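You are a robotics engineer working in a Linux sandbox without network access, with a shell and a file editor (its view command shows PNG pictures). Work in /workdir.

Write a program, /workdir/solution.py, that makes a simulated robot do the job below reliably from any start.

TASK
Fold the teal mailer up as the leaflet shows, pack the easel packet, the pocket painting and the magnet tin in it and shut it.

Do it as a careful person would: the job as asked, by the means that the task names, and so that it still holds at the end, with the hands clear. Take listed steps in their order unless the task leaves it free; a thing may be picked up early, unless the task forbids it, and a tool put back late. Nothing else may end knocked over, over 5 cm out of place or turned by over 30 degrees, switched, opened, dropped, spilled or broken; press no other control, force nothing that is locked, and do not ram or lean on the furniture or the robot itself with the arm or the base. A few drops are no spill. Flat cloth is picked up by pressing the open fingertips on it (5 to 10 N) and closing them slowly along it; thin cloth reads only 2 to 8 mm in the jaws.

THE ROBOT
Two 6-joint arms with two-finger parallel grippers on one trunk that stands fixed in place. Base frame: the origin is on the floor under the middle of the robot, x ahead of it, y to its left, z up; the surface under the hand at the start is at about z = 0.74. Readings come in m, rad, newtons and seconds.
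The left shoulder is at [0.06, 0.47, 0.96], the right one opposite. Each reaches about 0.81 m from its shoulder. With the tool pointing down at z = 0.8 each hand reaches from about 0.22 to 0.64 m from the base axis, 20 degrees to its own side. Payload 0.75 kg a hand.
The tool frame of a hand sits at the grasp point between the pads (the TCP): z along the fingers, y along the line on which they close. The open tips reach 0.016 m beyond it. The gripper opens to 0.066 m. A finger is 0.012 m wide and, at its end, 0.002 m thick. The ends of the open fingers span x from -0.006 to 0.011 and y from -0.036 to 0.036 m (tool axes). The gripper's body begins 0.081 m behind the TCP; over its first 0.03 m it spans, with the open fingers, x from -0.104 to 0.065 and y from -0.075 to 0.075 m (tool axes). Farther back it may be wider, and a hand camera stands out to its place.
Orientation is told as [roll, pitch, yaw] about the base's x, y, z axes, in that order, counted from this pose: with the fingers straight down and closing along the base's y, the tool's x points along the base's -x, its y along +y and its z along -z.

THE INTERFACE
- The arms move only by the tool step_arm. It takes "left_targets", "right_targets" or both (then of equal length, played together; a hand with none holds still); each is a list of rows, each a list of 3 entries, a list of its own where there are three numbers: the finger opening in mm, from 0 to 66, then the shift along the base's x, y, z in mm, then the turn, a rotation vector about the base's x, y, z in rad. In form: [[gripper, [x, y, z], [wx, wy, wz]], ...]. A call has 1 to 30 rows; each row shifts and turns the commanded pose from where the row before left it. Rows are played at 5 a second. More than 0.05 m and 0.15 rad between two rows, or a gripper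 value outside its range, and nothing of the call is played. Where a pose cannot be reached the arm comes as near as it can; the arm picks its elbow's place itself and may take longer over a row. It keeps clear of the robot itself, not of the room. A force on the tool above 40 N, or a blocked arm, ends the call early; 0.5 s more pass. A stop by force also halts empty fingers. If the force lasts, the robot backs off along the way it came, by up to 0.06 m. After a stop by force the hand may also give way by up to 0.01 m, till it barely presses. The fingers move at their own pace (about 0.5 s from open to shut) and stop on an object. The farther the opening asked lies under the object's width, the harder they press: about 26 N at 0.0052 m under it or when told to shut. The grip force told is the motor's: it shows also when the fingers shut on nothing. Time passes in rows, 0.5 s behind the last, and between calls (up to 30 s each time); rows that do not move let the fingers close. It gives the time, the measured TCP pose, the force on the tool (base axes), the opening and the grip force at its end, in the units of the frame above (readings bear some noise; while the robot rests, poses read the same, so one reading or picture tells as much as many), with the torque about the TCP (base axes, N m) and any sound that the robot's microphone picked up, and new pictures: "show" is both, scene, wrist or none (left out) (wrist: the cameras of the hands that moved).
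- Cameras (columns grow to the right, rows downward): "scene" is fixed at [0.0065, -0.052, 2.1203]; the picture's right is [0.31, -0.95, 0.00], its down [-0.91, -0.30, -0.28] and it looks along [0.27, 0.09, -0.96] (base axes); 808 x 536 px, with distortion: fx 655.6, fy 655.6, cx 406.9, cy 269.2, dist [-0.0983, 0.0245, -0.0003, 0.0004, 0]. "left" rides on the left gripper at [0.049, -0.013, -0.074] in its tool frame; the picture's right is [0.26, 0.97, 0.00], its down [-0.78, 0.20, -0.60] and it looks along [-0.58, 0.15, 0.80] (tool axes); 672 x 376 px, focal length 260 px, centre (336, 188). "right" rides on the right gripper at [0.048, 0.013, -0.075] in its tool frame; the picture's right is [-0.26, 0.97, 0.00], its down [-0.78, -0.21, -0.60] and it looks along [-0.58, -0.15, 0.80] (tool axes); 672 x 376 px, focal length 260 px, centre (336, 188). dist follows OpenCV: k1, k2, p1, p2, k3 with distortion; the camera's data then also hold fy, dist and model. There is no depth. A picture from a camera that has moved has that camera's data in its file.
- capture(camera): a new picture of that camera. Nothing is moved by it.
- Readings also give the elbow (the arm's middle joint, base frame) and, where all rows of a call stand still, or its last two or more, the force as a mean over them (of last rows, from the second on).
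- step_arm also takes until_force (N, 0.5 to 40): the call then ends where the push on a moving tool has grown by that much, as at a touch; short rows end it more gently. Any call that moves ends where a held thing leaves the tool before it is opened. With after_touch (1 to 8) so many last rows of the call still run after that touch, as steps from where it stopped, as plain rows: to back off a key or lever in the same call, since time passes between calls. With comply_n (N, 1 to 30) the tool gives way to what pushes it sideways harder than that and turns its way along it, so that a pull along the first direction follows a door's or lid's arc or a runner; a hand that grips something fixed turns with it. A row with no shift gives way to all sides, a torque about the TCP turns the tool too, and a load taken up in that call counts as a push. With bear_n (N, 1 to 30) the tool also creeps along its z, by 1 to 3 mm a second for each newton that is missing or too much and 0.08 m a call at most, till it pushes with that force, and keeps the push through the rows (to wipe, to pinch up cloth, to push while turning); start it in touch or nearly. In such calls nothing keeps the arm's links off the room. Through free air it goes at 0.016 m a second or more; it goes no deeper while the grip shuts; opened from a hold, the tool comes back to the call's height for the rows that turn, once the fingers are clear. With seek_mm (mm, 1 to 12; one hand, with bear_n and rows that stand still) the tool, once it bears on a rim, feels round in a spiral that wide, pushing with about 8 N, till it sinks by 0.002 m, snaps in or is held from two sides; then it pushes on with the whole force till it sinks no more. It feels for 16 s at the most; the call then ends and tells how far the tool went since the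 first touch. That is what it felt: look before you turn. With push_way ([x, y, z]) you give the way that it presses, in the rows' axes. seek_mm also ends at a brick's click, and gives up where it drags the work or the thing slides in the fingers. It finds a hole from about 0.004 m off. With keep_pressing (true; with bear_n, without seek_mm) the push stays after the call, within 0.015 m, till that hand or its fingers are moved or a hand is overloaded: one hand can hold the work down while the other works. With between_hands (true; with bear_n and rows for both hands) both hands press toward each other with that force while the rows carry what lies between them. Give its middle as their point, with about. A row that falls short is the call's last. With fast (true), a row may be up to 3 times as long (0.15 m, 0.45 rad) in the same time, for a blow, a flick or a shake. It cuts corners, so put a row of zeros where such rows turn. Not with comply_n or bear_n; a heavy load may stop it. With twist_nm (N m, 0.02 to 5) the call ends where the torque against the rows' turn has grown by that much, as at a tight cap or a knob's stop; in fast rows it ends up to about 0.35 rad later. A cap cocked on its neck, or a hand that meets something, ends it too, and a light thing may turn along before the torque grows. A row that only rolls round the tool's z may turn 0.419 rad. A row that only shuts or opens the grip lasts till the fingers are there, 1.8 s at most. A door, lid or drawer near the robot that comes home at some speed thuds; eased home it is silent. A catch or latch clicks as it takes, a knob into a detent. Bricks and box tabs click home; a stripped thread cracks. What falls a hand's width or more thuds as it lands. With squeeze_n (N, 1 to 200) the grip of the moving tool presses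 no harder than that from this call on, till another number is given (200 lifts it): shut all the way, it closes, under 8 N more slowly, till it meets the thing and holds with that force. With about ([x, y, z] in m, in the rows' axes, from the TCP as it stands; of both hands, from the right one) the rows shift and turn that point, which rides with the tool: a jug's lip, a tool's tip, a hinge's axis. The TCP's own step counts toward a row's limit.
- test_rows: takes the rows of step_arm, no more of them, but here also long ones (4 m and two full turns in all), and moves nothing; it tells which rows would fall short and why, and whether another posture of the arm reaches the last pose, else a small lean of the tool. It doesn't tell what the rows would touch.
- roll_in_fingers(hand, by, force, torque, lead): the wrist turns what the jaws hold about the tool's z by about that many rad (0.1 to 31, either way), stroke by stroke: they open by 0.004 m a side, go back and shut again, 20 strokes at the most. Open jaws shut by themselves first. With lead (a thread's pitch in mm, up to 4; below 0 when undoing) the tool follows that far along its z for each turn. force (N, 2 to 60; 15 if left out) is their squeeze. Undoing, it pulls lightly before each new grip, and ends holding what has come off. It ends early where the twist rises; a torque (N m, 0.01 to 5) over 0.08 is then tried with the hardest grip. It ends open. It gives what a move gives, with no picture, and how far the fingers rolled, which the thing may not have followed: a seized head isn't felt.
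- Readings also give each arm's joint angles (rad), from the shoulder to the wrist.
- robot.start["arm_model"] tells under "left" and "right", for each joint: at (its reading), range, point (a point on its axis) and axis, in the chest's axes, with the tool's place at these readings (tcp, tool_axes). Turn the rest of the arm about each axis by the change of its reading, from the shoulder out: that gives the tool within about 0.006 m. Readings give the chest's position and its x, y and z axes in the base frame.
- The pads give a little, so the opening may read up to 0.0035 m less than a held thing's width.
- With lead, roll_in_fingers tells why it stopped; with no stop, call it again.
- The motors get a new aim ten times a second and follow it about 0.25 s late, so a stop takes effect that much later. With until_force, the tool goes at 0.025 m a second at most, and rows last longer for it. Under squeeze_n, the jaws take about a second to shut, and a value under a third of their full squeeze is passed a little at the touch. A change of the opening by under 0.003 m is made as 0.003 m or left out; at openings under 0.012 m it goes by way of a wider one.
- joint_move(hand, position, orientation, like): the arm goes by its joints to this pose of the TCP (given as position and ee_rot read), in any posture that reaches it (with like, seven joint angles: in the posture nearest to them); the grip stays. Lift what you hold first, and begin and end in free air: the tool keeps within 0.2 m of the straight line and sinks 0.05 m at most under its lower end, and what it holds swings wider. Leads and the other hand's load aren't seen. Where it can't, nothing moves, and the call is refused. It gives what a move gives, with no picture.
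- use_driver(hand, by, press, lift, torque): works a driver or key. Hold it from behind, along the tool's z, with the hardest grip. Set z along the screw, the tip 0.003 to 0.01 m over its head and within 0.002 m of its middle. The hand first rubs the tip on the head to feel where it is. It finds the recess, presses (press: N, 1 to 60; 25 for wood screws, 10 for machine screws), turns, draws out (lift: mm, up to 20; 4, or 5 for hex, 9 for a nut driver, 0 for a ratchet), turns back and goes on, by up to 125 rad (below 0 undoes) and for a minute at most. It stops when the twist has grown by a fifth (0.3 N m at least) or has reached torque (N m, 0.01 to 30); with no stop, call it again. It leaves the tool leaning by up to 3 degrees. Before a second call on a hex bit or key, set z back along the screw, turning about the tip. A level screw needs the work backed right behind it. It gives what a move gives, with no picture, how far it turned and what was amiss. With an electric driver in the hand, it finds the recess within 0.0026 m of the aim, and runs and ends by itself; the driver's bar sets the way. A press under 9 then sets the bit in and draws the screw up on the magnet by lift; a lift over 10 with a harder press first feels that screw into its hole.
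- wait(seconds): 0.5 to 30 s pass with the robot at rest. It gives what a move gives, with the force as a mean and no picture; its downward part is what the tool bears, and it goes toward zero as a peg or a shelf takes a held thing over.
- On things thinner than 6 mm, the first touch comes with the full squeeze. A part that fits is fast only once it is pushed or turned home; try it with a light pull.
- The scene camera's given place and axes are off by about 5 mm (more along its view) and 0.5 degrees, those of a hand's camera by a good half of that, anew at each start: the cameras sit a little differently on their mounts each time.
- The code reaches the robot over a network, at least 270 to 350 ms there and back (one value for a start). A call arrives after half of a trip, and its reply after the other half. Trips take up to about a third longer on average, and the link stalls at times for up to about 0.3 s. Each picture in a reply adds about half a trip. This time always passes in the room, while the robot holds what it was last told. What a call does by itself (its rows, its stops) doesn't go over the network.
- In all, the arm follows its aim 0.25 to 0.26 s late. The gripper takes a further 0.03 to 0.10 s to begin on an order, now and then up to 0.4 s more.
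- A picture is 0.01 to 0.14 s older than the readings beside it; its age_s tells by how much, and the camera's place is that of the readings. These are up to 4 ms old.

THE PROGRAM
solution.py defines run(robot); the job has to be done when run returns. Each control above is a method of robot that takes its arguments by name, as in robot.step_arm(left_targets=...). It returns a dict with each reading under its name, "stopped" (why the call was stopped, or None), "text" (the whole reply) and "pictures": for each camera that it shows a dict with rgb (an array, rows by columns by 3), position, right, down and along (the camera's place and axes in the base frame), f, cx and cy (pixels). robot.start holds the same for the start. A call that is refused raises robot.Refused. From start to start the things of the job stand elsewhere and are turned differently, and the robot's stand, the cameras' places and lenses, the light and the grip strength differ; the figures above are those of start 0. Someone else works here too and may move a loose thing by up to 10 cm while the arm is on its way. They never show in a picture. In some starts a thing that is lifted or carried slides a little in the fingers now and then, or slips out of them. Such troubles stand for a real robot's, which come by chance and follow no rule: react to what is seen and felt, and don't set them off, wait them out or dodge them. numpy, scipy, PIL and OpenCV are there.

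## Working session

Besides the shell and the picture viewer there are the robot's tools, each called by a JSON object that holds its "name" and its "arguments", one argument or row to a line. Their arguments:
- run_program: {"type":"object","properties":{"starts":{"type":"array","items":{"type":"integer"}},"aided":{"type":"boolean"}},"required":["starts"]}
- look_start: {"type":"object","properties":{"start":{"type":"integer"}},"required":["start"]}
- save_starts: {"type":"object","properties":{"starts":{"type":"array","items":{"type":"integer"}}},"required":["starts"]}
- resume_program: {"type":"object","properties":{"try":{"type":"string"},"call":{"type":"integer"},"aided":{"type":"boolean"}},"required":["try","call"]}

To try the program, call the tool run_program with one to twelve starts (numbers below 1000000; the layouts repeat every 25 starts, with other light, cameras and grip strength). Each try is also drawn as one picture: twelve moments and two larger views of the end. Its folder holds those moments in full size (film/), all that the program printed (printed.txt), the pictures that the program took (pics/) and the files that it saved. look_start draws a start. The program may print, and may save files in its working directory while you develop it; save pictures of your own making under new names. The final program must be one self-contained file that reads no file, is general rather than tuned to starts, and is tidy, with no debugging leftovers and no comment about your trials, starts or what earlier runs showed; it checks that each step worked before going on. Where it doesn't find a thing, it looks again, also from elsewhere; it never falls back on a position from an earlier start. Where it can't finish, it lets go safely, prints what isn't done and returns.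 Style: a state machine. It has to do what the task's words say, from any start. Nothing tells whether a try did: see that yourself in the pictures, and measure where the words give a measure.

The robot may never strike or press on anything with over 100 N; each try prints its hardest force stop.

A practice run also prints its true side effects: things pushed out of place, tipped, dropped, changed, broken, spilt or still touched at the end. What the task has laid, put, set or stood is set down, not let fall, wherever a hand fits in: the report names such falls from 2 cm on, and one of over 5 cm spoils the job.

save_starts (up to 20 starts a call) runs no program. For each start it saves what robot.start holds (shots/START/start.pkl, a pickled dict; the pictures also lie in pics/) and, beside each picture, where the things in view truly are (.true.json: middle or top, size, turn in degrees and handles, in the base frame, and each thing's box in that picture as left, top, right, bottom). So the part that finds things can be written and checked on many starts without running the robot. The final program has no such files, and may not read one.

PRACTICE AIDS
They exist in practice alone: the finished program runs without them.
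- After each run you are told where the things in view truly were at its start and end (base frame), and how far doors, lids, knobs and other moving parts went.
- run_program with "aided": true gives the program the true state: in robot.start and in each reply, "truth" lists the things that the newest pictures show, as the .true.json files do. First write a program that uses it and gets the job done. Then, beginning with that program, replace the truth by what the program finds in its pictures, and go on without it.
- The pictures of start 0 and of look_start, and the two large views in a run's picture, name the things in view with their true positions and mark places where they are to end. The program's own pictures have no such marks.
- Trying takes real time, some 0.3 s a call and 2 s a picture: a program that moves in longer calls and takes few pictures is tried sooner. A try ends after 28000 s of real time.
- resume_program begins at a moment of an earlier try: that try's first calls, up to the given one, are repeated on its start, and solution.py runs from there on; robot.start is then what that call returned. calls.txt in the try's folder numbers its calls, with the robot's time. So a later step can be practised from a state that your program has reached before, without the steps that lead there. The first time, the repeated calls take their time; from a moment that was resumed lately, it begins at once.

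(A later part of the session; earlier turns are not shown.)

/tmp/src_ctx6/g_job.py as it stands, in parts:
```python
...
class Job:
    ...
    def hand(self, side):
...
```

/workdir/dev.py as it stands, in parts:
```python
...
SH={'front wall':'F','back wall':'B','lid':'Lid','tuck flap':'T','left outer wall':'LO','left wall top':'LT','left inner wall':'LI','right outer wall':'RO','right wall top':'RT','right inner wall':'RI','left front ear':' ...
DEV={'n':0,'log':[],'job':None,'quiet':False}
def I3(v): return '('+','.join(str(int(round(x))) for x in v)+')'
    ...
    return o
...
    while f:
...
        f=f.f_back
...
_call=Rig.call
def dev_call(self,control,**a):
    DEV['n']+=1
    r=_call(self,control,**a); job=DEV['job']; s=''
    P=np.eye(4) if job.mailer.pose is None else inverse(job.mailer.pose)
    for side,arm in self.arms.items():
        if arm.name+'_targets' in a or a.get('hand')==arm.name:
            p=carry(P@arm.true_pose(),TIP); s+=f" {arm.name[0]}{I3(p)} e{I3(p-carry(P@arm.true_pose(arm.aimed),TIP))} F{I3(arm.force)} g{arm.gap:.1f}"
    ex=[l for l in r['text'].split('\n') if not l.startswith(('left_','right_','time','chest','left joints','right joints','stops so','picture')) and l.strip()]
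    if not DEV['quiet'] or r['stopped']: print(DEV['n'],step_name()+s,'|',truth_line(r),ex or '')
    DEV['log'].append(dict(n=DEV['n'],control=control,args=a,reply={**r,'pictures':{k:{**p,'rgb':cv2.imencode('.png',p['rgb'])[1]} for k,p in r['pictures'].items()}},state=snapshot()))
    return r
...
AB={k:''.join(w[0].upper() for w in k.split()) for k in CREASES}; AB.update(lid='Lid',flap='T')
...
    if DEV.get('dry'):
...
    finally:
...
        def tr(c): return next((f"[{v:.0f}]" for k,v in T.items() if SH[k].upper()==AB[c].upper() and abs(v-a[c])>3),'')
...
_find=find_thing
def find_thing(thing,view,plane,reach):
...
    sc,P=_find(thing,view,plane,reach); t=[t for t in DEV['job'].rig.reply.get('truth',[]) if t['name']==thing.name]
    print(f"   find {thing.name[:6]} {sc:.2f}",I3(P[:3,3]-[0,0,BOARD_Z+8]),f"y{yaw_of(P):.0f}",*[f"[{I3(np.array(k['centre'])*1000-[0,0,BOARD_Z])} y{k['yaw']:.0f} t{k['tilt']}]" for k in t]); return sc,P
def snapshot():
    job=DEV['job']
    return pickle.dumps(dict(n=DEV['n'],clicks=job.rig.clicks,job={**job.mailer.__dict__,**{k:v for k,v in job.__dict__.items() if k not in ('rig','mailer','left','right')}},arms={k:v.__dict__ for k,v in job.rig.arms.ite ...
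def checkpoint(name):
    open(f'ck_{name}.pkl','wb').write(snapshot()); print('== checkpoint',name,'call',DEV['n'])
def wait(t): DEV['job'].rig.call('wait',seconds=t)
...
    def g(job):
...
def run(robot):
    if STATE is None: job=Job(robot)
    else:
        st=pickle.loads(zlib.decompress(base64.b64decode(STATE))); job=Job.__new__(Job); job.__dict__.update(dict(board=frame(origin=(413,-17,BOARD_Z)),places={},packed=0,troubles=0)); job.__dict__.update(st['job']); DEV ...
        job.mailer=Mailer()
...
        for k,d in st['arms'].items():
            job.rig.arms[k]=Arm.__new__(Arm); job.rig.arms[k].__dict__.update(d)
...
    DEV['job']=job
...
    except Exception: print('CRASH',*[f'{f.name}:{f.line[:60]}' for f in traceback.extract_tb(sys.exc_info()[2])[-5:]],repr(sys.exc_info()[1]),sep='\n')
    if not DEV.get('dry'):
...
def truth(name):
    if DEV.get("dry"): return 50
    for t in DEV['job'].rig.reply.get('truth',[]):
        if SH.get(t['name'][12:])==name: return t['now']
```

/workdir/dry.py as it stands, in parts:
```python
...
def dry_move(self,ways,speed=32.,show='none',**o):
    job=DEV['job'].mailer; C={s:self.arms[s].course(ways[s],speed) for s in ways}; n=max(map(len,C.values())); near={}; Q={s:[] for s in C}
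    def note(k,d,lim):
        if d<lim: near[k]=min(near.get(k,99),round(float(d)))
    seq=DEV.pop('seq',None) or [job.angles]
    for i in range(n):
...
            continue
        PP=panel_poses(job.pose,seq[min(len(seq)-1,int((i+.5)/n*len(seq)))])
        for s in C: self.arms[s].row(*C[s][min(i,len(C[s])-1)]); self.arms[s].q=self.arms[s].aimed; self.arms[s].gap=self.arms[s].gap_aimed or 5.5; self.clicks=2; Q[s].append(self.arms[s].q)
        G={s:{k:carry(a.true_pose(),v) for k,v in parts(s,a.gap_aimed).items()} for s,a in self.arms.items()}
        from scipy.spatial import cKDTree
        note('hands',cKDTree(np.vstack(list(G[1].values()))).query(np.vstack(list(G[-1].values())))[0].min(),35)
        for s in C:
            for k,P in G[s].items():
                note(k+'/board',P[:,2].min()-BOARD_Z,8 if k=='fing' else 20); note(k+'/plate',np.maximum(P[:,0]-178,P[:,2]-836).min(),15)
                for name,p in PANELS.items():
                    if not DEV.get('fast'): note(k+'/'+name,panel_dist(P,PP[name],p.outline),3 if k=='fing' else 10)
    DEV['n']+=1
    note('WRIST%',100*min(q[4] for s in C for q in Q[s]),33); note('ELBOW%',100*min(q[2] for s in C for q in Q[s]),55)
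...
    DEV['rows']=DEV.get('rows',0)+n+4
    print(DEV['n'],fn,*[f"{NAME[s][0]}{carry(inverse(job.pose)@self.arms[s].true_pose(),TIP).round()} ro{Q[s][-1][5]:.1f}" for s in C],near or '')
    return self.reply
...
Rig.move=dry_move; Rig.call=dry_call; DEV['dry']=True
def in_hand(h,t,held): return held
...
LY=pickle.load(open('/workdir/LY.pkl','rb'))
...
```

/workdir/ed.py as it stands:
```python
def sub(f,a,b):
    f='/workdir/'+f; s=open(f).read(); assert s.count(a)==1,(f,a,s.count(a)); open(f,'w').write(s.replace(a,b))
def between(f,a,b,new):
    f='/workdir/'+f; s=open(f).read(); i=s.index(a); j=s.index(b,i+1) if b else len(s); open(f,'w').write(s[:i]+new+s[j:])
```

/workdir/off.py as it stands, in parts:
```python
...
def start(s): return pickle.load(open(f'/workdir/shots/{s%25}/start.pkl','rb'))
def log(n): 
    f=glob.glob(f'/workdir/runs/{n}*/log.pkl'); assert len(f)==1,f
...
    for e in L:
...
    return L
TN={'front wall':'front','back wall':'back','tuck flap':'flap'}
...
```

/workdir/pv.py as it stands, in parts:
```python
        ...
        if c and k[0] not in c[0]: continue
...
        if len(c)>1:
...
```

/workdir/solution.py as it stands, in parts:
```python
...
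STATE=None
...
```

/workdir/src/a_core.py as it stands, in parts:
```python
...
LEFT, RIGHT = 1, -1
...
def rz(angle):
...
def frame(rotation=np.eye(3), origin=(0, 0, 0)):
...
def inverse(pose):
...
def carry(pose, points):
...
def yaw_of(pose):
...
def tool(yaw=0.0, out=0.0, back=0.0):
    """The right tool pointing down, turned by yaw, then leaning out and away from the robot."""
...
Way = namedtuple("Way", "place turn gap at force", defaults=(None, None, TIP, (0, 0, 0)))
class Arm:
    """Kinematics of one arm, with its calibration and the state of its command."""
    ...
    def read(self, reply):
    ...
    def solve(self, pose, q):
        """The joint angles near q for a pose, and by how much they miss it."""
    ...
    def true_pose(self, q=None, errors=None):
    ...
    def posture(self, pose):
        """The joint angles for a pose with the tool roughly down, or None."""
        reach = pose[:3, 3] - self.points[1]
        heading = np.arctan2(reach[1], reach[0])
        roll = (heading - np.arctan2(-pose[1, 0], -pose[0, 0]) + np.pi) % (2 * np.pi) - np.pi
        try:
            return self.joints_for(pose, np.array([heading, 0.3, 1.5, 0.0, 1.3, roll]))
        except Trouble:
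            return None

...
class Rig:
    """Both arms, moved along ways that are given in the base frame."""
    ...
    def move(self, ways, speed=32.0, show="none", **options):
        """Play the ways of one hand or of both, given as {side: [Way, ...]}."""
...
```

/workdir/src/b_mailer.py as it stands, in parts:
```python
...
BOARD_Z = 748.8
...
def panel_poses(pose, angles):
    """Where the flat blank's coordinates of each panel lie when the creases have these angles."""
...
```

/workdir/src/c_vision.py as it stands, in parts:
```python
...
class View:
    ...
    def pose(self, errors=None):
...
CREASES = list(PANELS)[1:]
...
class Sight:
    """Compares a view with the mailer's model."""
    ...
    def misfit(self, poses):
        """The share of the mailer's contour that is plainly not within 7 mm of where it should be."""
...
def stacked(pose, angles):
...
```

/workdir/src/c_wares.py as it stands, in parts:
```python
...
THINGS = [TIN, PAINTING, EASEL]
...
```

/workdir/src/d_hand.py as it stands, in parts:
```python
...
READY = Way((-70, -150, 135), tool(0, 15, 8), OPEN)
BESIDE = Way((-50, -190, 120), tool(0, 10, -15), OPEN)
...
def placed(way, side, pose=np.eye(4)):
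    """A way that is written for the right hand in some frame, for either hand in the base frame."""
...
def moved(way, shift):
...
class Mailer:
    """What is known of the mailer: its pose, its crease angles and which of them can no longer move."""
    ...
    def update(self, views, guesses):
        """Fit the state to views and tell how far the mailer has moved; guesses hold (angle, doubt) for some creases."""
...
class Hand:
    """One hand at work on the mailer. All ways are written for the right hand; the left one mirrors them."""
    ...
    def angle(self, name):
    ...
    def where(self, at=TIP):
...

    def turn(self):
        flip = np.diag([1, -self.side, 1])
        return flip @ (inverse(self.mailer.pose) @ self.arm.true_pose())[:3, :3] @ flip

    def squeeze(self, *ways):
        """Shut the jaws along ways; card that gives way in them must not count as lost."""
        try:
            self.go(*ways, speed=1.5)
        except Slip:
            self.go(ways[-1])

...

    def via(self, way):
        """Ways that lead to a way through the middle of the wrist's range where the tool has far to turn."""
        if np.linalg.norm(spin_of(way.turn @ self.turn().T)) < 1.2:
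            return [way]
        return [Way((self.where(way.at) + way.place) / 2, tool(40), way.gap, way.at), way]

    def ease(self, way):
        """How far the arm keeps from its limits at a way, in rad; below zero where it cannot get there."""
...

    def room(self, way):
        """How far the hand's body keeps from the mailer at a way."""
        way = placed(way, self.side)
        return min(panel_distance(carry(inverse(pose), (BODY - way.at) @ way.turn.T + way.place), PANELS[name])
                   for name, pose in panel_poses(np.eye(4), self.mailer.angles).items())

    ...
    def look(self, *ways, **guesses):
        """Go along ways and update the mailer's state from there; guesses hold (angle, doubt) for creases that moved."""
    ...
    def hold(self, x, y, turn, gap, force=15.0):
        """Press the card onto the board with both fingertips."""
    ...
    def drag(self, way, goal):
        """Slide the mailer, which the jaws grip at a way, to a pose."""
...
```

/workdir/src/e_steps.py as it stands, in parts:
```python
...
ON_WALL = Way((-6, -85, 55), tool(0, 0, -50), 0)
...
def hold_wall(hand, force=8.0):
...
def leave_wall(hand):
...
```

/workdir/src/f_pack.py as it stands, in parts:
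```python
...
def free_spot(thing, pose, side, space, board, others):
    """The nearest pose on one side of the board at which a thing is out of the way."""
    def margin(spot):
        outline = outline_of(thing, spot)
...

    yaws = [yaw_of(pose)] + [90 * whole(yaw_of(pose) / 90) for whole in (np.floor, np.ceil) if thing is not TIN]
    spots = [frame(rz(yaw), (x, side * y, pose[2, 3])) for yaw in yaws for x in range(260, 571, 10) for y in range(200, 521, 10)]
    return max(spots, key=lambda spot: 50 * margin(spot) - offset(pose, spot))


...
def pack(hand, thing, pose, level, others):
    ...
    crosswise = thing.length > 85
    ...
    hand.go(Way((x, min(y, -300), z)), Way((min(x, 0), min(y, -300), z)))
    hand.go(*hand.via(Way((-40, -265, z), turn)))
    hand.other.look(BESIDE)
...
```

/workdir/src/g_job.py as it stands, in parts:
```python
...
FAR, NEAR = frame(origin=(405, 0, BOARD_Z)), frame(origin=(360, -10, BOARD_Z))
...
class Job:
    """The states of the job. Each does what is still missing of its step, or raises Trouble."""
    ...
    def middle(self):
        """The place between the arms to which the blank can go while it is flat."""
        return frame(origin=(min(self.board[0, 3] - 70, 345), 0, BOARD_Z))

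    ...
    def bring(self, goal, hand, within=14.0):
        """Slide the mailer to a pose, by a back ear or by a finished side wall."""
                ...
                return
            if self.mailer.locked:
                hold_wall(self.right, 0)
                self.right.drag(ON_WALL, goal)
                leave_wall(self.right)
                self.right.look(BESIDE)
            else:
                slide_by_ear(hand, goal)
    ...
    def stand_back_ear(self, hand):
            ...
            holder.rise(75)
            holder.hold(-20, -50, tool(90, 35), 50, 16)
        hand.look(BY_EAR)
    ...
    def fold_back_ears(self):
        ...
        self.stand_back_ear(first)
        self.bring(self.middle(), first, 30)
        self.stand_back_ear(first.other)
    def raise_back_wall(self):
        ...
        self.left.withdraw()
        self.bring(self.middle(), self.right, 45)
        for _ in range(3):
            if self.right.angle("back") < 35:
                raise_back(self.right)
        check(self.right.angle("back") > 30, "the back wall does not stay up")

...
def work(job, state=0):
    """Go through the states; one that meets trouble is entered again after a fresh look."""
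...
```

```bash
cd /workdir && df -h . | tail -1 && ls runs/049*/pics | head -4 && grep -n "^21[56]" runs/049*/calls.txt | cut -c1-100; python - <<'E'
exec(open('/workdir/ed.py').read())
between('dev.py','_track=track','_find=find_thing','''_update=Mailer.update
def dev_update(self,views,guesses):
    if DEV.get('dry'):
        self.angles.update({k:v[0] for k,v in guesses.items()}); return 0
    DEV['log'][-1]['update']=(self.pose,dict(self.angles),set(self.locked),guesses)
    try: return _update(self,views,guesses)
    finally:
        a=self.angles; T={t['name'][12:]:t['now'] for t in DEV['job'].rig.reply.get('truth',[]) if 'now' in t}
        def tr(c): return next((f"[{v:.0f}]" for k,v in T.items() if SH[k].upper()==AB[c].upper() and abs(v-a[c])>3),'')
        q=np.mean([Sight(v).misfit(stacked(self.pose,a)) for v in views])
        print('   see',I3(self.pose[:2,3])+f"y{yaw_of(self.pose):.0f}",*[f"{AB[c]}={a[c]:.0f}"+tr(c) for c in CREASES if c in guesses or tr(c)],f'misfit {q:.2f}' if q>.15 else '')
Mailer.update=dev_update
_cal=calibrate
def calibrate(s,p):
    r=_cal(s,p); print('cal',len(s),f'miss {r[1]:.1f}',I3(r[0][:2,3])); return r
''')
between('dev.py','def snapshot','def checkpoint','''def snapshot():
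    job=DEV['job']
    return pickle.dumps(dict(n=DEV['n'],clicks=job.rig.clicks,job={**job.mailer.__dict__,**{k:v for k,v in job.__dict__.items() if k not in ('rig','mailer','left','right')}},arms={k:v.__dict__ for k,v in job.rig.arms.items()}))
''')
between('dev.py','def run(robot)','def truth(name)','''def _wrap(i,f):
    def g(job):
        if not job.troubles: checkpoint(f's{i}')
        print('--',f.__name__); f(job)
    g.__doc__=f.__doc__; return g
STATES=[(_wrap(i,f),c) for i,(f,c) in enumerate(STATES)]
def run(robot):
    if STATE is None: job=Job(robot)
    else:
        st=pickle.loads(zlib.decompress(base64.b64decode(STATE))); job=Job.__new__(Job); job.__dict__.update(dict(board=frame(origin=(413,-17,BOARD_Z)),places={},packed=0,troubles=0)); job.__dict__.update(st['job']); DEV['n']=st['n']
        job.mailer=Mailer()
        for k in job.mailer.__dict__: job.mailer.__dict__[k]=job.__dict__.pop(k,job.mailer.__dict__[k])
        job.rig=Rig.__new__(Rig); job.rig.robot=robot; job.rig.reply=robot.start; job.rig.arms={}; job.rig.clicks=st.get('clicks',0)
        for k,d in st['arms'].items():
            job.rig.arms[k]=Arm.__new__(Arm); job.rig.arms[k].__dict__.update(d)
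        job.left,job.right=(Hand(job.rig,job.mailer,s) for s in (LEFT,RIGHT))
    DEV['job']=job
    try: experiment(job,job.left,job.right)
    except Exception: print('CRASH',*[f'{f.name}:{f.line[:60]}' for f in traceback.extract_tb(sys.exc_info()[2])[-5:]],repr(sys.exc_info()[1]),sep='\\n')
    if not DEV.get('dry'):
        checkpoint('end'); pickle.dump(DEV['log'],open('log.pkl','wb')); print(' '*2600+'.')
''')
sub('dev.py',"DEV['log'].append(dict(n=DEV['n'],control=control,args=a,reply=r,","DEV['log'].append(dict(n=DEV['n'],control=control,args=a,reply={**r,'pictures':{k:{**p,'rgb':cv2.imencode('.png',p['rgb'])[1]} for k,p in r['pictures'].items()}},")
sub('dev.py',"""print(DEV['n'],f"t{r['time']:.0f}"+s,""","""print(DEV['n'],step_name()+s,""")
sub('dev.py',"_call=Rig.call","""def step_name():
    f=sys._getframe(2); n='-'
    while f:
        if f.f_code.co_varnames[:1]==('hand',) or f.f_code.co_name in ('hold','back_off','find_things','look_over','withdraw'): n=f.f_code.co_name; break
        f=f.f_back
    new=n!=DEV.get('step'); DEV['step']=n; return n if new else ''
_call=Rig.call""")
sub('off.py',"    return pickle.load(open(f[0],'rb'))","""    L=pickle.load(open(f[0],'rb'))
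    for e in L:
        for p in e['reply']['pictures'].values():
            if p['rgb'].ndim<3: p['rgb']=cv2.imdecode(p['rgb'],1)
    return L""")
sub('pv.py',"im=P[k]['rgb'].copy()","im=P[k]['rgb'].copy(); im=cv2.imdecode(im,1) if im.ndim<3 else im")
sub('dev.py',"if DEV.get('dry'): return 0.9,(plane if reach<200 else DEV['things'][thing.name])","if DEV.get('dry'): return 0.9,DEV['things'][thing.name]")
# dry run over layouts
sub('dry.py',"    for i in range(n):\n        PP=","    for i in range(n):\n        if DEV.get('fast') and i<n-1:\n            for s in C: Q[s].append(C[s][min(i,len(C[s])-1)][0])\n            continue\n        PP=")
sub('dry.py',"if name not in DEV.get('skip',())","if not DEV.get('fast')")
sub('dry.py',"import inspect; fn=[f.function for f in inspect.stack()]; fn=fn[fn.index('experiment')-1]","step_name(); fn=DEV['step']\n    if DEV.get('fast'): near.pop('fing/board',0)")
sub('dry.py',"self.arms[s].gap=self.arms[s].gap_aimed;","self.arms[s].gap=self.arms[s].gap_aimed or 5.5; self.clicks=2;")
between('dry.py','def in_hand',None,'''def in_hand(h,t,held): return held
def lies_inside(*a): return True
def checkpoint(n): pass
_aside=set_aside
def set_aside(hand,thing,pose,goal,others):
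    print('ASIDE',thing.name[:5],I3(pose[:2,3]),round(yaw_of(pose)),'->',I3(goal[:2,3]),round(yaw_of(goal)),'.'); _aside(hand,thing,pose,goal,others); DEV['things'][thing.name]=goal
LY=pickle.load(open('/workdir/LY.pkl','rb'))
def search_blank(v): return DEV['blank']
def fit_blank(v,g): return 1,1
def calibrate(s,p): return p,1
Hand.view=lambda s: namedtuple('V','arm')(s.arm)
os.chdir('/tmp'); DEV['fast']=len(sys.argv)>2
for s in map(int,sys.argv[1:] or [22]):
    class R: start=pickle.load(open(f'/workdir/shots/{s}/start.pkl','rb'))
    P=lambda t,z,d=0: frame(rz(t['yaw']+d),[*(np.array(t['centre'][:2])*1000),BOARD_Z+z])
    DEV.update(n=0,rows=0,blank=P(LY[s]['teal mailer'],0,90),things={t.name:P(LY[s][t.name],16) for t in THINGS}); print('#### layout',s,I3(DEV['blank'][:2,3]),'.')
    run(R); print('rows',DEV['rows'])
''')
E
cat > e.py <<'E'
def experiment(job,L,R):
    globals()['TRIES']=1
    work(job,0)
E
python build.py e.py && time python dry.py 22 | grep -v 'ro-\?[0-9.]* $' | sed "s/'//g; s/right /r/g; s/left /l/g" | cut -c1-190 > /tmp/dry22.txt; wc /tmp/dry22.txt; grep -v "^[0-9]* [a-z_]* [lr]\[[^]]*\] ro[-0-9.]* {\(fing/[a-z ]*: -\?[0-9]*,\? \?\)*}$" /tmp/dry22.txt
```

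```text
/dev/vda        252G  2.3G   79G   3% /
265_right.json
265_right.png
266_left.json
266_left.png
215:215 536.8 s step_arm
216:216 538.8 s step_arm
 10  33 288 /tmp/dry22.txt
#### layout 22 (333,-18) .
-- survey
CRASH
work:
g:
survey:
dry_move:PP=panel_poses(job.pose,seq[min(len(seq)-1,int((i+.5)/n*len(
panel_poses:
ValueError(matmul: Input operand 0 does not have enough dimensions (has 0, gufunc core with signature (n?,k),(k,m?)->(n?,m?) requires 1))
rows 0
real	0m0.631s
user	0m0.679s
sys	0m0.055s
```

```bash
cd /workdir && python - <<'E'
exec(open('/workdir/ed.py').read())
sub('dry.py',"PP=panel_poses(job.pose,","MP=DEV['blank'] if job.pose is None else job.pose; PP=panel_poses(MP,")
sub('dry.py',"carry(inverse(job.pose)@self.arms[s]","carry(inverse(MP)@self.arms[s]")
E
cat > df.sh <<'E'
#!/bin/bash
python dry.py "$@" | grep -v 'ro-\?[0-9.]* $' | sed "s/'//g; s/right /r/g; s/left /l/g; s/\. */ /g" | grep -v "ro[-0-9 ]* {\(fing/[a-z ]*: -\?[0-9]*,\? \?\)*}$" | cut -c1-170
E
chmod +x df.sh; time ./df.sh 22
```

```text
#### layout 22 (333,-18)  
-- survey
-- clear_space
ASIDE pocke (419,272) -141 -> (370,340) -141  
-- fold_back_ears
33 lift_back_ear r[  85 -106 35 ] ro0 8 {hands: 31}
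38 fold_back_ear r[ 85 -34 29 ] ro0 1 {hands: 22}
39 fold_back_ear r[  85 -115 91 ] ro-0 2 {hands: 22}
47 lift_back_ear l[ 85 129 19 ] ro0 6 {hands: 3}
48 lift_back_ear l[ 85 129 4 ] ro0 6 {hands: 8}
49 lift_back_ear l[ 85 121 4 ] ro0 6 {hands: 7}
50 lift_back_ear l[ 85 106 35 ] ro0 8 {hands: 0}
51 lift_back_ear l[ 85 129 39 ] ro0 6 {hands: 2}
52 lift_back_ear l[ 55 165 95 ] ro0 5 {hands: 22}
-- raise_back_wall
-- raise_front_wall
89 hold l[ 3 30 3 ] ro2 3 {rail/lback ear: 8}
92 lift_front r[-116 -42 19 ] ro2 9 {hands: 34}
93 lift_front r[-116 -42 4 ] ro2 9 {hands: 33, rail/plate: 14}
94 lift_front r[-108 -42 4 ] ro2 9 {hands: 25}
95 lift_front r[-89 -42 49 ] ro2 6 {hands: 16}
96 lift_front r[-111 -42 52 ] ro2 9 {hands: 24}
98 raise_front r[-110 -42 8 ] ro2 9 {hands: 30}
99 raise_front r[-31 -42 58 ] ro2 1 {hands: 18}
103 hold l[38 30 3 ] ro2 2 {rail/lback ear: 8}
105 crease_front r[  7 -42 34 ] ro2 0 {hands: 28}
106 crease_front r[-70 -60 105 ] ro2 6 {hands: 28}
-- fold_front_ears
114 fold_front_ear l[-42 47 14 ] ro0 2 {fing/lfront ear: 0, hands: 16, fing/front: 2}
115 fold_front_ear l[-20 140 100 ] ro0 5 {hands: 16, fing/front: 2, fing/lfront ear: 2}
123 fold_front_ear r[-42 -47 14 ] ro0 2 {fing/rfront ear: 0, hands: 16, fing/front: 2}
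124 fold_front_ear r[ -20 -140 100 ] ro0 5 {hands: 16, fing/front: 2, fing/rfront ear: 2}
-- raise_right_wall
-- lock_right_wall
152 pinch_ear l[84 88 47 ] ro0 5 {d405/flap: 10}
153 pinch_ear l[84 88 47 ] ro0 5 {d405/flap: 10}
154 hold_back l[36 88 53 ] ro2 0 {d405/flap: 10, cam/front: 4, cam/lfront ear: 7}
156 right_front r[-81 -62 48 ] ro1 8 {cam/plate: 10}
157 right_front r[-56 -62 56 ] ro1 7 {cam/plate: 10}
163 roll_side r[-10 -70 19 ] ro-2 2 {hands: 32}
164 set_tabs r[-10 -84 17 ] ro-2 1 {hands: 31, fing/rfront ear: 0}
165 set_tabs r[-10 -84 17 ] ro-2 1 {hands: 31, fing/rfront ear: 0}
166 set_tabs r[-10 -85 8 ] ro-2 1 {hands: 32, fing/rfront ear: 0}
167 set_tabs r[-10 -85 8 ] ro-2 1 {hands: 33, fing/rfront ear: 0}
168 set_tabs r[-10 -85 8 ] ro-2 1 {hands: 33}
169 set_tabs r[-10 -85 95 ] ro-2 1 {hands: 31}
172 press_ridge r[ -5 -83 72 ] ro-0 2 {hands: 29}
173 press_ridge r[ -5 -83 72 ] ro-0 2 {hands: 29}
174 press_ridge r[ -5 -83 72 ] ro-0 2 {hands: 29}
175 press_ridge r[ -5 -83 72 ] ro-0 2 {hands: 29}
176 press_ridge r[-13 -83 97 ] ro-0 3 {hands: 29}
-- lock_left_wall
181 - l[36 88 53 ] ro2 0 {d405/flap: 10, cam/front: 9}
182 - l[36 88 53 ] ro2 0 {d405/flap: 10, cam/front: 9}
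193 lift_side l[ -0 190 53 ] ro0 9 {d405/lwing: 9}
203 roll_side l[-10 70 19 ] ro-2 1 {hands: 21}
204 set_tabs l[-10 84 17 ] ro-2 0 {hands: 20, fing/lfront ear: 0}
205 set_tabs l[-10 84 17 ] ro-2 0 {hands: 20, fing/lfront ear: 0}
206 set_tabs l[-10 85 8 ] ro-2 0 {hands: 20, fing/lfront ear: 0}
207 set_tabs l[-10 85 8 ] ro-2 0 {hands: 22, fing/lfront ear: 0}
208 set_tabs l[-10 85 8 ] ro-2 0 {hands: 22}
209 set_tabs l[-10 85 95 ] ro-2 1 {hands: 20}
211 press_ridge l[-10 83 87 ] ro-0 2 {hands: 34}
212 press_ridge l[-5 83 72 ] ro-0 2 {hands: 19}
213 press_ridge l[-5 83 72 ] ro-0 2 {hands: 19}
214 press_ridge l[-5 83 72 ] ro-0 2 {hands: 19}
215 press_ridge l[-5 83 72 ] ro-0 2 {hands: 19}
216 press_ridge l[-13 83 97 ] ro-0 2 {hands: 19}
-- pack_things
234 set_down l[5 0 5 ] ro-1 9 {cam/flap: 7, cam/lid: 7}
235 set_down l[5 0 5 ] ro-1 9 {cam/lid: 7}
236 set_down l[ 5 0 91 ] ro-2 0 {cam/lid: 7, cam/flap: 7}
250 set_down l[ 5 0 21 ] ro-2 0 {cam/flap: 7, cam/lid: 7}
251 set_down l[ 5 0 21 ] ro-2 0 {cam/lid: 7}
252 set_down l[ 5 0 91 ] ro-2 0 {cam/lid: 7, cam/flap: 7}
265 pack r[-0 -0 92 ] ro2 8 {rail/flap: 8}
266 set_down r[ 4 -0 42 ] ro2 8 {rail/flap: 3, rail/lid: 3}
267 set_down r[ 4 -0 42 ] ro2 8 {fing/front: 2, rail/lid: 3}
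268 set_down r[ 4 -0 91 ] ro2 8 {rail/lid: 3, rail/flap: 3}
-- fold_lid_parts
295 fold_flap r[ 16 -55 163 ] ro-1 5 {rail/rwing: 8}
296 fold_flap r[ 20 -55 196 ] ro-0 5 {rail/rwing: 8}
-- shut_lid
315 tuck_flap r[-26 -15 150 ] ro2 5 {rail/lid: 0, rail/flap: 0, cam/flap: 0, wrist/flap: 0, fing/flap: 0}
Trouble in the step shut the lid: the lid does not stay shut 
rows 3691
real	0m55.256s
user	0m55.195s
sys	0m0.136s
```

```bash
cd /workdir && python - <<'E'
exec(open('/workdir/ed.py').read())
between('src/e_steps.py','    spots = [(-15, 15)]','def lift_back_ear','''    spots = [(-50, tool(90, 30)), (-62, tool(90, 35)), (-74, tool(90, 38))]
    if hand.angle("back_ear") > 30:
        spots = [(-18, tool(-90, 17))]
    y, turn = max(spots, key=lambda spot: min(0.2, hand.ease(Way((88, spot[0], 40), spot[1]))))
    hand.hold(88, y, turn, 50, 16)


''')
E
python build.py e.py; (./df.sh 0 1 2 3 4 5 6 7 8 9 10 11 12 > /tmp/d1.txt & ./df.sh 13 14 15 16 17 18 19 20 21 22 23 24 > /tmp/d2.txt; wait); cat /tmp/d1.txt /tmp/d2.txt | grep -v '^--\|^rows\|lid does not stay' | grep -v '{hands: [0-9][0-9]}\|lift_front.*plate: 14\|right_front.*plate: 10' | cut -c1-120 | head -120
```

```text
#### layout 0 (282,100)  
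ASIDE easel (411,-252) 24 -> (520,-250) 24  
#### layout 1 (382,135)  
ASIDE easel (504,-222) 175 -> (530,-220) 175  
Trouble in the step fold the back ears: a pose is out of the rarms reach 
#### layout 2 (331,46)  
ASIDE easel (449,-260) 28 -> (470,-310) 28  
#### layout 3 (328,42)  
ASIDE magne (430,292) 68 -> (490,290) 68  
ASIDE easel (493,-237) 29 -> (520,-250) 29  
#### layout 4 (272,58)  
ASIDE easel (423,-292) 98 -> (500,-290) 98  
ASIDE magne (473,247) 162 -> (500,250) 162  
72 hold l[-20 50 23 ] ro-1 9 {rail/plate: 9}
73 hold l[-20 50 3 ] ro-2 0 {rail/plate: 9, WRIST%: 33}
93 raise_back r[ 28 -85 27 ] ro2 3 {cam/plate: 8, wrist/plate: 15}
#### layout 5 (327,72)  
ASIDE easel (444,-104) 6 -> (530,-200) 6  
#### layout 6 (281,-47)  
ASIDE magne (438,247) 168 -> (490,270) 168  
271 pack r[ -40 -265 29 ] ro2 9 {WRIST%: 33}
#### layout 7 (335,-22)  
ASIDE pocke (376,300) -100 -> (380,340) -90  
Trouble in the step pack the magnet tin, the pocket painting and the easel packet: the pocket painting is out of reach 
#### layout 8 (273,5)  
44 hold l[-20 50 23 ] ro-1 9 {rail/plate: 0, WRIST%: 32}
45 hold l[-20 50 3 ] ro-2 1 {rail/plate: 0, WRIST%: 32}
51 withdraw l[-20 50 110 ] ro-1 3 {WRIST%: 32}
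65 raise_back r[ 28 -85 27 ] ro2 3 {cam/plate: -1, wrist/plate: 12}
#### layout 9 (279,106)  
ASIDE pocke (429,320) 92 -> (430,340) 90  
ASIDE easel (432,-111) -84 -> (500,-220) -90  
Trouble in the step pack the magnet tin, the pocket painting and the easel packet: the pocket painting is out of reach 
#### layout 10 (287,-2)  
65 raise_back r[ 28 -85 27 ] ro2 3 {cam/plate: 14}
#### layout 11 (284,-74)  
ASIDE magne (366,283) -64 -> (280,290) -64  
ASIDE pocke (401,131) -164 -> (520,200) -164  
281 pack r[ -40 -265 29 ] ro2 9 {WRIST%: 33}
#### layout 12 (336,-90)  
ASIDE easel (495,-293) 173 -> (520,-290) 173  
ASIDE pocke (376,207) 61 -> (260,270) 61  
31 set_down l[-70 361 2 ] ro1 8 {rail/plate: 4}
32 set_down l[-70 361 2 ] ro1 8 {rail/plate: 4}
ASIDE magne (503,89) -89 -> (510,200) -89  
271 pick l[-100 280 3 ] ro1 2 {rail/plate: 14}
272 pick l[-100 280 3 ] ro1 2 {rail/plate: 14}
#### layout 13 (327,-79)  
ASIDE pocke (417,222) -47 -> (500,300) 0  
#### layout 14 (282,-12)  
44 hold r[-20 -50 23 ] ro-1 9 {rail/plate: 9}
45 hold r[-20 -50 3 ] ro-2 1 {rail/plate: 9}
65 raise_back r[ 28 -85 27 ] ro2 3 {cam/plate: 8, wrist/plate: 15}
#### layout 15 (278,-61)  
ASIDE magne (350,297) -52 -> (290,310) -52  
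ASIDE pocke (387,179) 14 -> (520,200) 14  
93 raise_back r[ 28 -85 27 ] ro2 3 {cam/plate: 14}
281 pack r[ -40 -265 29 ] ro2 9 {WRIST%: 32}
#### layout 16 (329,125)  
ASIDE easel (388,-221) 141 -> (530,-220) 141  
#### layout 17 (380,126)  
ASIDE easel (431,-226) -136 -> (530,-220) -136  
Trouble in the step fold the back ears: a pose is out of the rarms reach 
#### layout 18 (333,124)  
ASIDE easel (365,-226) 85 -> (500,-230) 85  
#### layout 19 (327,-49)  
ASIDE pocke (393,288) -45 -> (280,310) -45  
ASIDE easel (466,-268) -116 -> (480,-290) -116  
#### layout 20 (278,-93)  
ASIDE easel (430,-305) -86 -> (440,-350) -86  
ASIDE pocke (436,213) -9 -> (520,210) -9  
ASIDE magne (500,120) -119 -> (260,290) -119  
82 hold r[-20 -50 23 ] ro-1 8 {rail/plate: 15}
83 hold r[-20 -50 3 ] ro-2 0 {rail/plate: 15}
103 raise_back r[ 28 -85 27 ] ro2 3 {cam/plate: 14}
#### layout 21 (287,128)  
ASIDE easel (396,-192) -176 -> (530,-200) -176  
#### layout 22 (333,-18)  
ASIDE pocke (419,272) -141 -> (370,340) -141  
#### layout 23 (331,-26)  
ASIDE magne (348,276) 57 -> (340,320) 57  
ASIDE easel (471,-211) 177 -> (530,-210) 177  
ASIDE pocke (498,194) -139 -> (530,210) -139  
#### layout 24 (328,115)  
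ASIDE easel (486,-139) 136 -> (530,-210) 136  
```

```bash
cd /workdir && python dry.py 1 1 | grep -B3 Trouble | head -4; python - <<'E'
exec(open('off.py').read())
a=Arm(LEFT,start(7))
for yaw in (90,-90):
    w=placed(Way((380,-340,752),rz(yaw)@tool(0,0,13)),LEFT); P=frame(w.turn,w.place-w.turn@w.at)
    reach=P[:3,3]-a.points[1]; h=np.arctan2(reach[1],reach[0]); roll=(h-np.arctan2(-P[1,0],-P[0,0])+np.pi)%(2*np.pi)-np.pi
    for g in ([h,.3,1.5,0,1.3,roll],[h,.3,2.0,0,.8,roll]): print(np.array(g),*a.solve(P,np.array(g)))
print(a.range.T)
E
```

```text
25 find_things l[-105.  163.  226.] ro0.7 r[ -94. -437.  226.] ro0.6 
-- fold_back_ears
26 - r[ -70. -150.  135.] ro0.9 
Trouble in the step 'fold the back ears': a pose is out of the right arm's reach.
[-0.4   0.3   1.5   0.    1.3   1.17] [ 0.52  0.47  2.03 -0.28  0.78  5.44] 1.3552100964375056e-05
[-0.4   0.3   2.    0.    0.8   1.17] [ 0.52  0.47  2.03 -0.28  0.78  5.44] 0.009428873242311439
[-0.37  0.3   1.5   0.    1.3  -1.94] [ 0.24  0.39  2.19  0.43  0.55 -4.84] 0.0021808630573254004
[-0.37  0.3   2.    0.    0.8  -1.94] [ 0.24  0.39  2.19  0.43  0.55 -4.84] 0.0005378892018264415
[[-3.05 -1.82  0.03 -3.05 -1.83 -3.05]
 [ 3.05  1.22  3.11  3.05  2.2   3.05]]
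```

```bash
cd /workdir && python - <<'E'
exec(open('/workdir/ed.py').read())
sub('src/a_core.py',"np.array([heading, 0.3, 1.5, 0.0, 1.3, roll])","np.array([-self.side * heading, 0.3, 1.5, 0.0, 1.3, -self.side * roll])")
between('src/d_hand.py','    def turn(self):','    def squeeze','''    def turn(self, q=None):
        flip = np.diag([1, -self.side, 1])
        return flip @ (inverse(self.mailer.pose) @ self.arm.true_pose(q))[:3, :3] @ flip

''')
between('src/d_hand.py','    def via(self','    def room','''    def posture(self, way):
        way = placed(way, self.side, self.mailer.pose)
        return self.arm.posture(frame(way.turn, way.place - way.turn @ way.at))

    def via(self, way):
        """Ways that lead to a way through the middle of the wrist's range where the tool has far to turn."""
        q = self.posture(way)
        if q is None or abs(q[5] - self.arm.q[5]) < 2.0:
            return [way]
        return [Way((self.where(way.at) + way.place) / 2, self.turn((q + self.arm.q) / 2), way.gap, way.at), way]

    def ease(self, way):
        """How far the arm keeps from its limits at a way, in rad; below zero where it cannot get there."""
        q = self.posture(way)
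        return -1.0 if q is None else min(q[2] - 0.45, q[4] - 0.25, 3.0 - abs(q[5]))

''')
sub('src/g_job.py','self.board[0, 3] - 70, 345','self.board[0, 3] - 58, 345')
sub('src/g_job.py','self.bring(self.middle(), first, 30)','self.bring(self.middle(), first, 18)')
sub('src/g_job.py','holder.hold(-20, -50,','holder.hold(-12, -50,')
sub('src/g_job.py','''        self.bring(self.middle(), self.right, 45)
        for _ in range(3):
            if self.right.angle("back") < 35:
''','''        for _ in range(3):
            if self.right.angle("back") < 35:
                self.bring(self.middle() if self.right.angle("back") < 15 else NEAR, self.right, 40)
''')
sub('src/f_pack.py','for x in range(260, 571, 10)','for x in range(280, 571, 10)')
sub('src/f_pack.py','hand.via(Way((-40, -265, z), turn))','hand.via(Way((-25, -255, z), turn))')
E
python build.py e.py; (./df.sh 0 1 2 3 4 5 6 7 8 9 10 11 12 > /tmp/d1.txt & ./df.sh 13 14 15 16 17 18 19 20 21 22 23 24 > /tmp/d2.txt; wait); cat /tmp/d1.txt /tmp/d2.txt | grep -v '^--\|^rows\|lid does not stay\|^ASIDE' | grep -v '{hands: [0-9][0-9]}\|lift_front.*plate: 14\|right_front.*plate: 10' | cut -c1-120 | grep -B1 -v '^####' | head -60
```

```text
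#### layout 1 (382,135)  
49 withdraw l[ 64 85 110 ] ro1 0 {hands: 7}
--
#### layout 17 (380,126)  
48 slide_by_ear l[64 85 89 ] ro1 0 {hands: 9}
49 withdraw l[ 64 85 110 ] ro1 0 {hands: 6}
```

```bash
cd /workdir && python - <<'E'
exec(open('/workdir/ed.py').read())
sub('src/g_job.py','''                return
            if self.mailer.locked:''','''                return
            self.rig.move({-hand.side: [placed(moved(READY, (0, -70, 0)), -hand.side, goal)]})
            if self.mailer.locked:''')
sub('src/g_job.py','''                hold_wall(self.right, 0)
                self.right.drag(ON_WALL, goal)
                leave_wall(self.right)
                self.right.look(BESIDE)
''','''                hold_wall(hand, 0)
                hand.drag(ON_WALL, goal)
                leave_wall(hand)
                hand.look(BESIDE)
''')
E
cat > e.py <<'E'
def experiment(job,L,R):
    globals()['TRIES']=3
    print('UNDONE',work(job,0))
E
python build.py e.py
```

```text
(no output)
```

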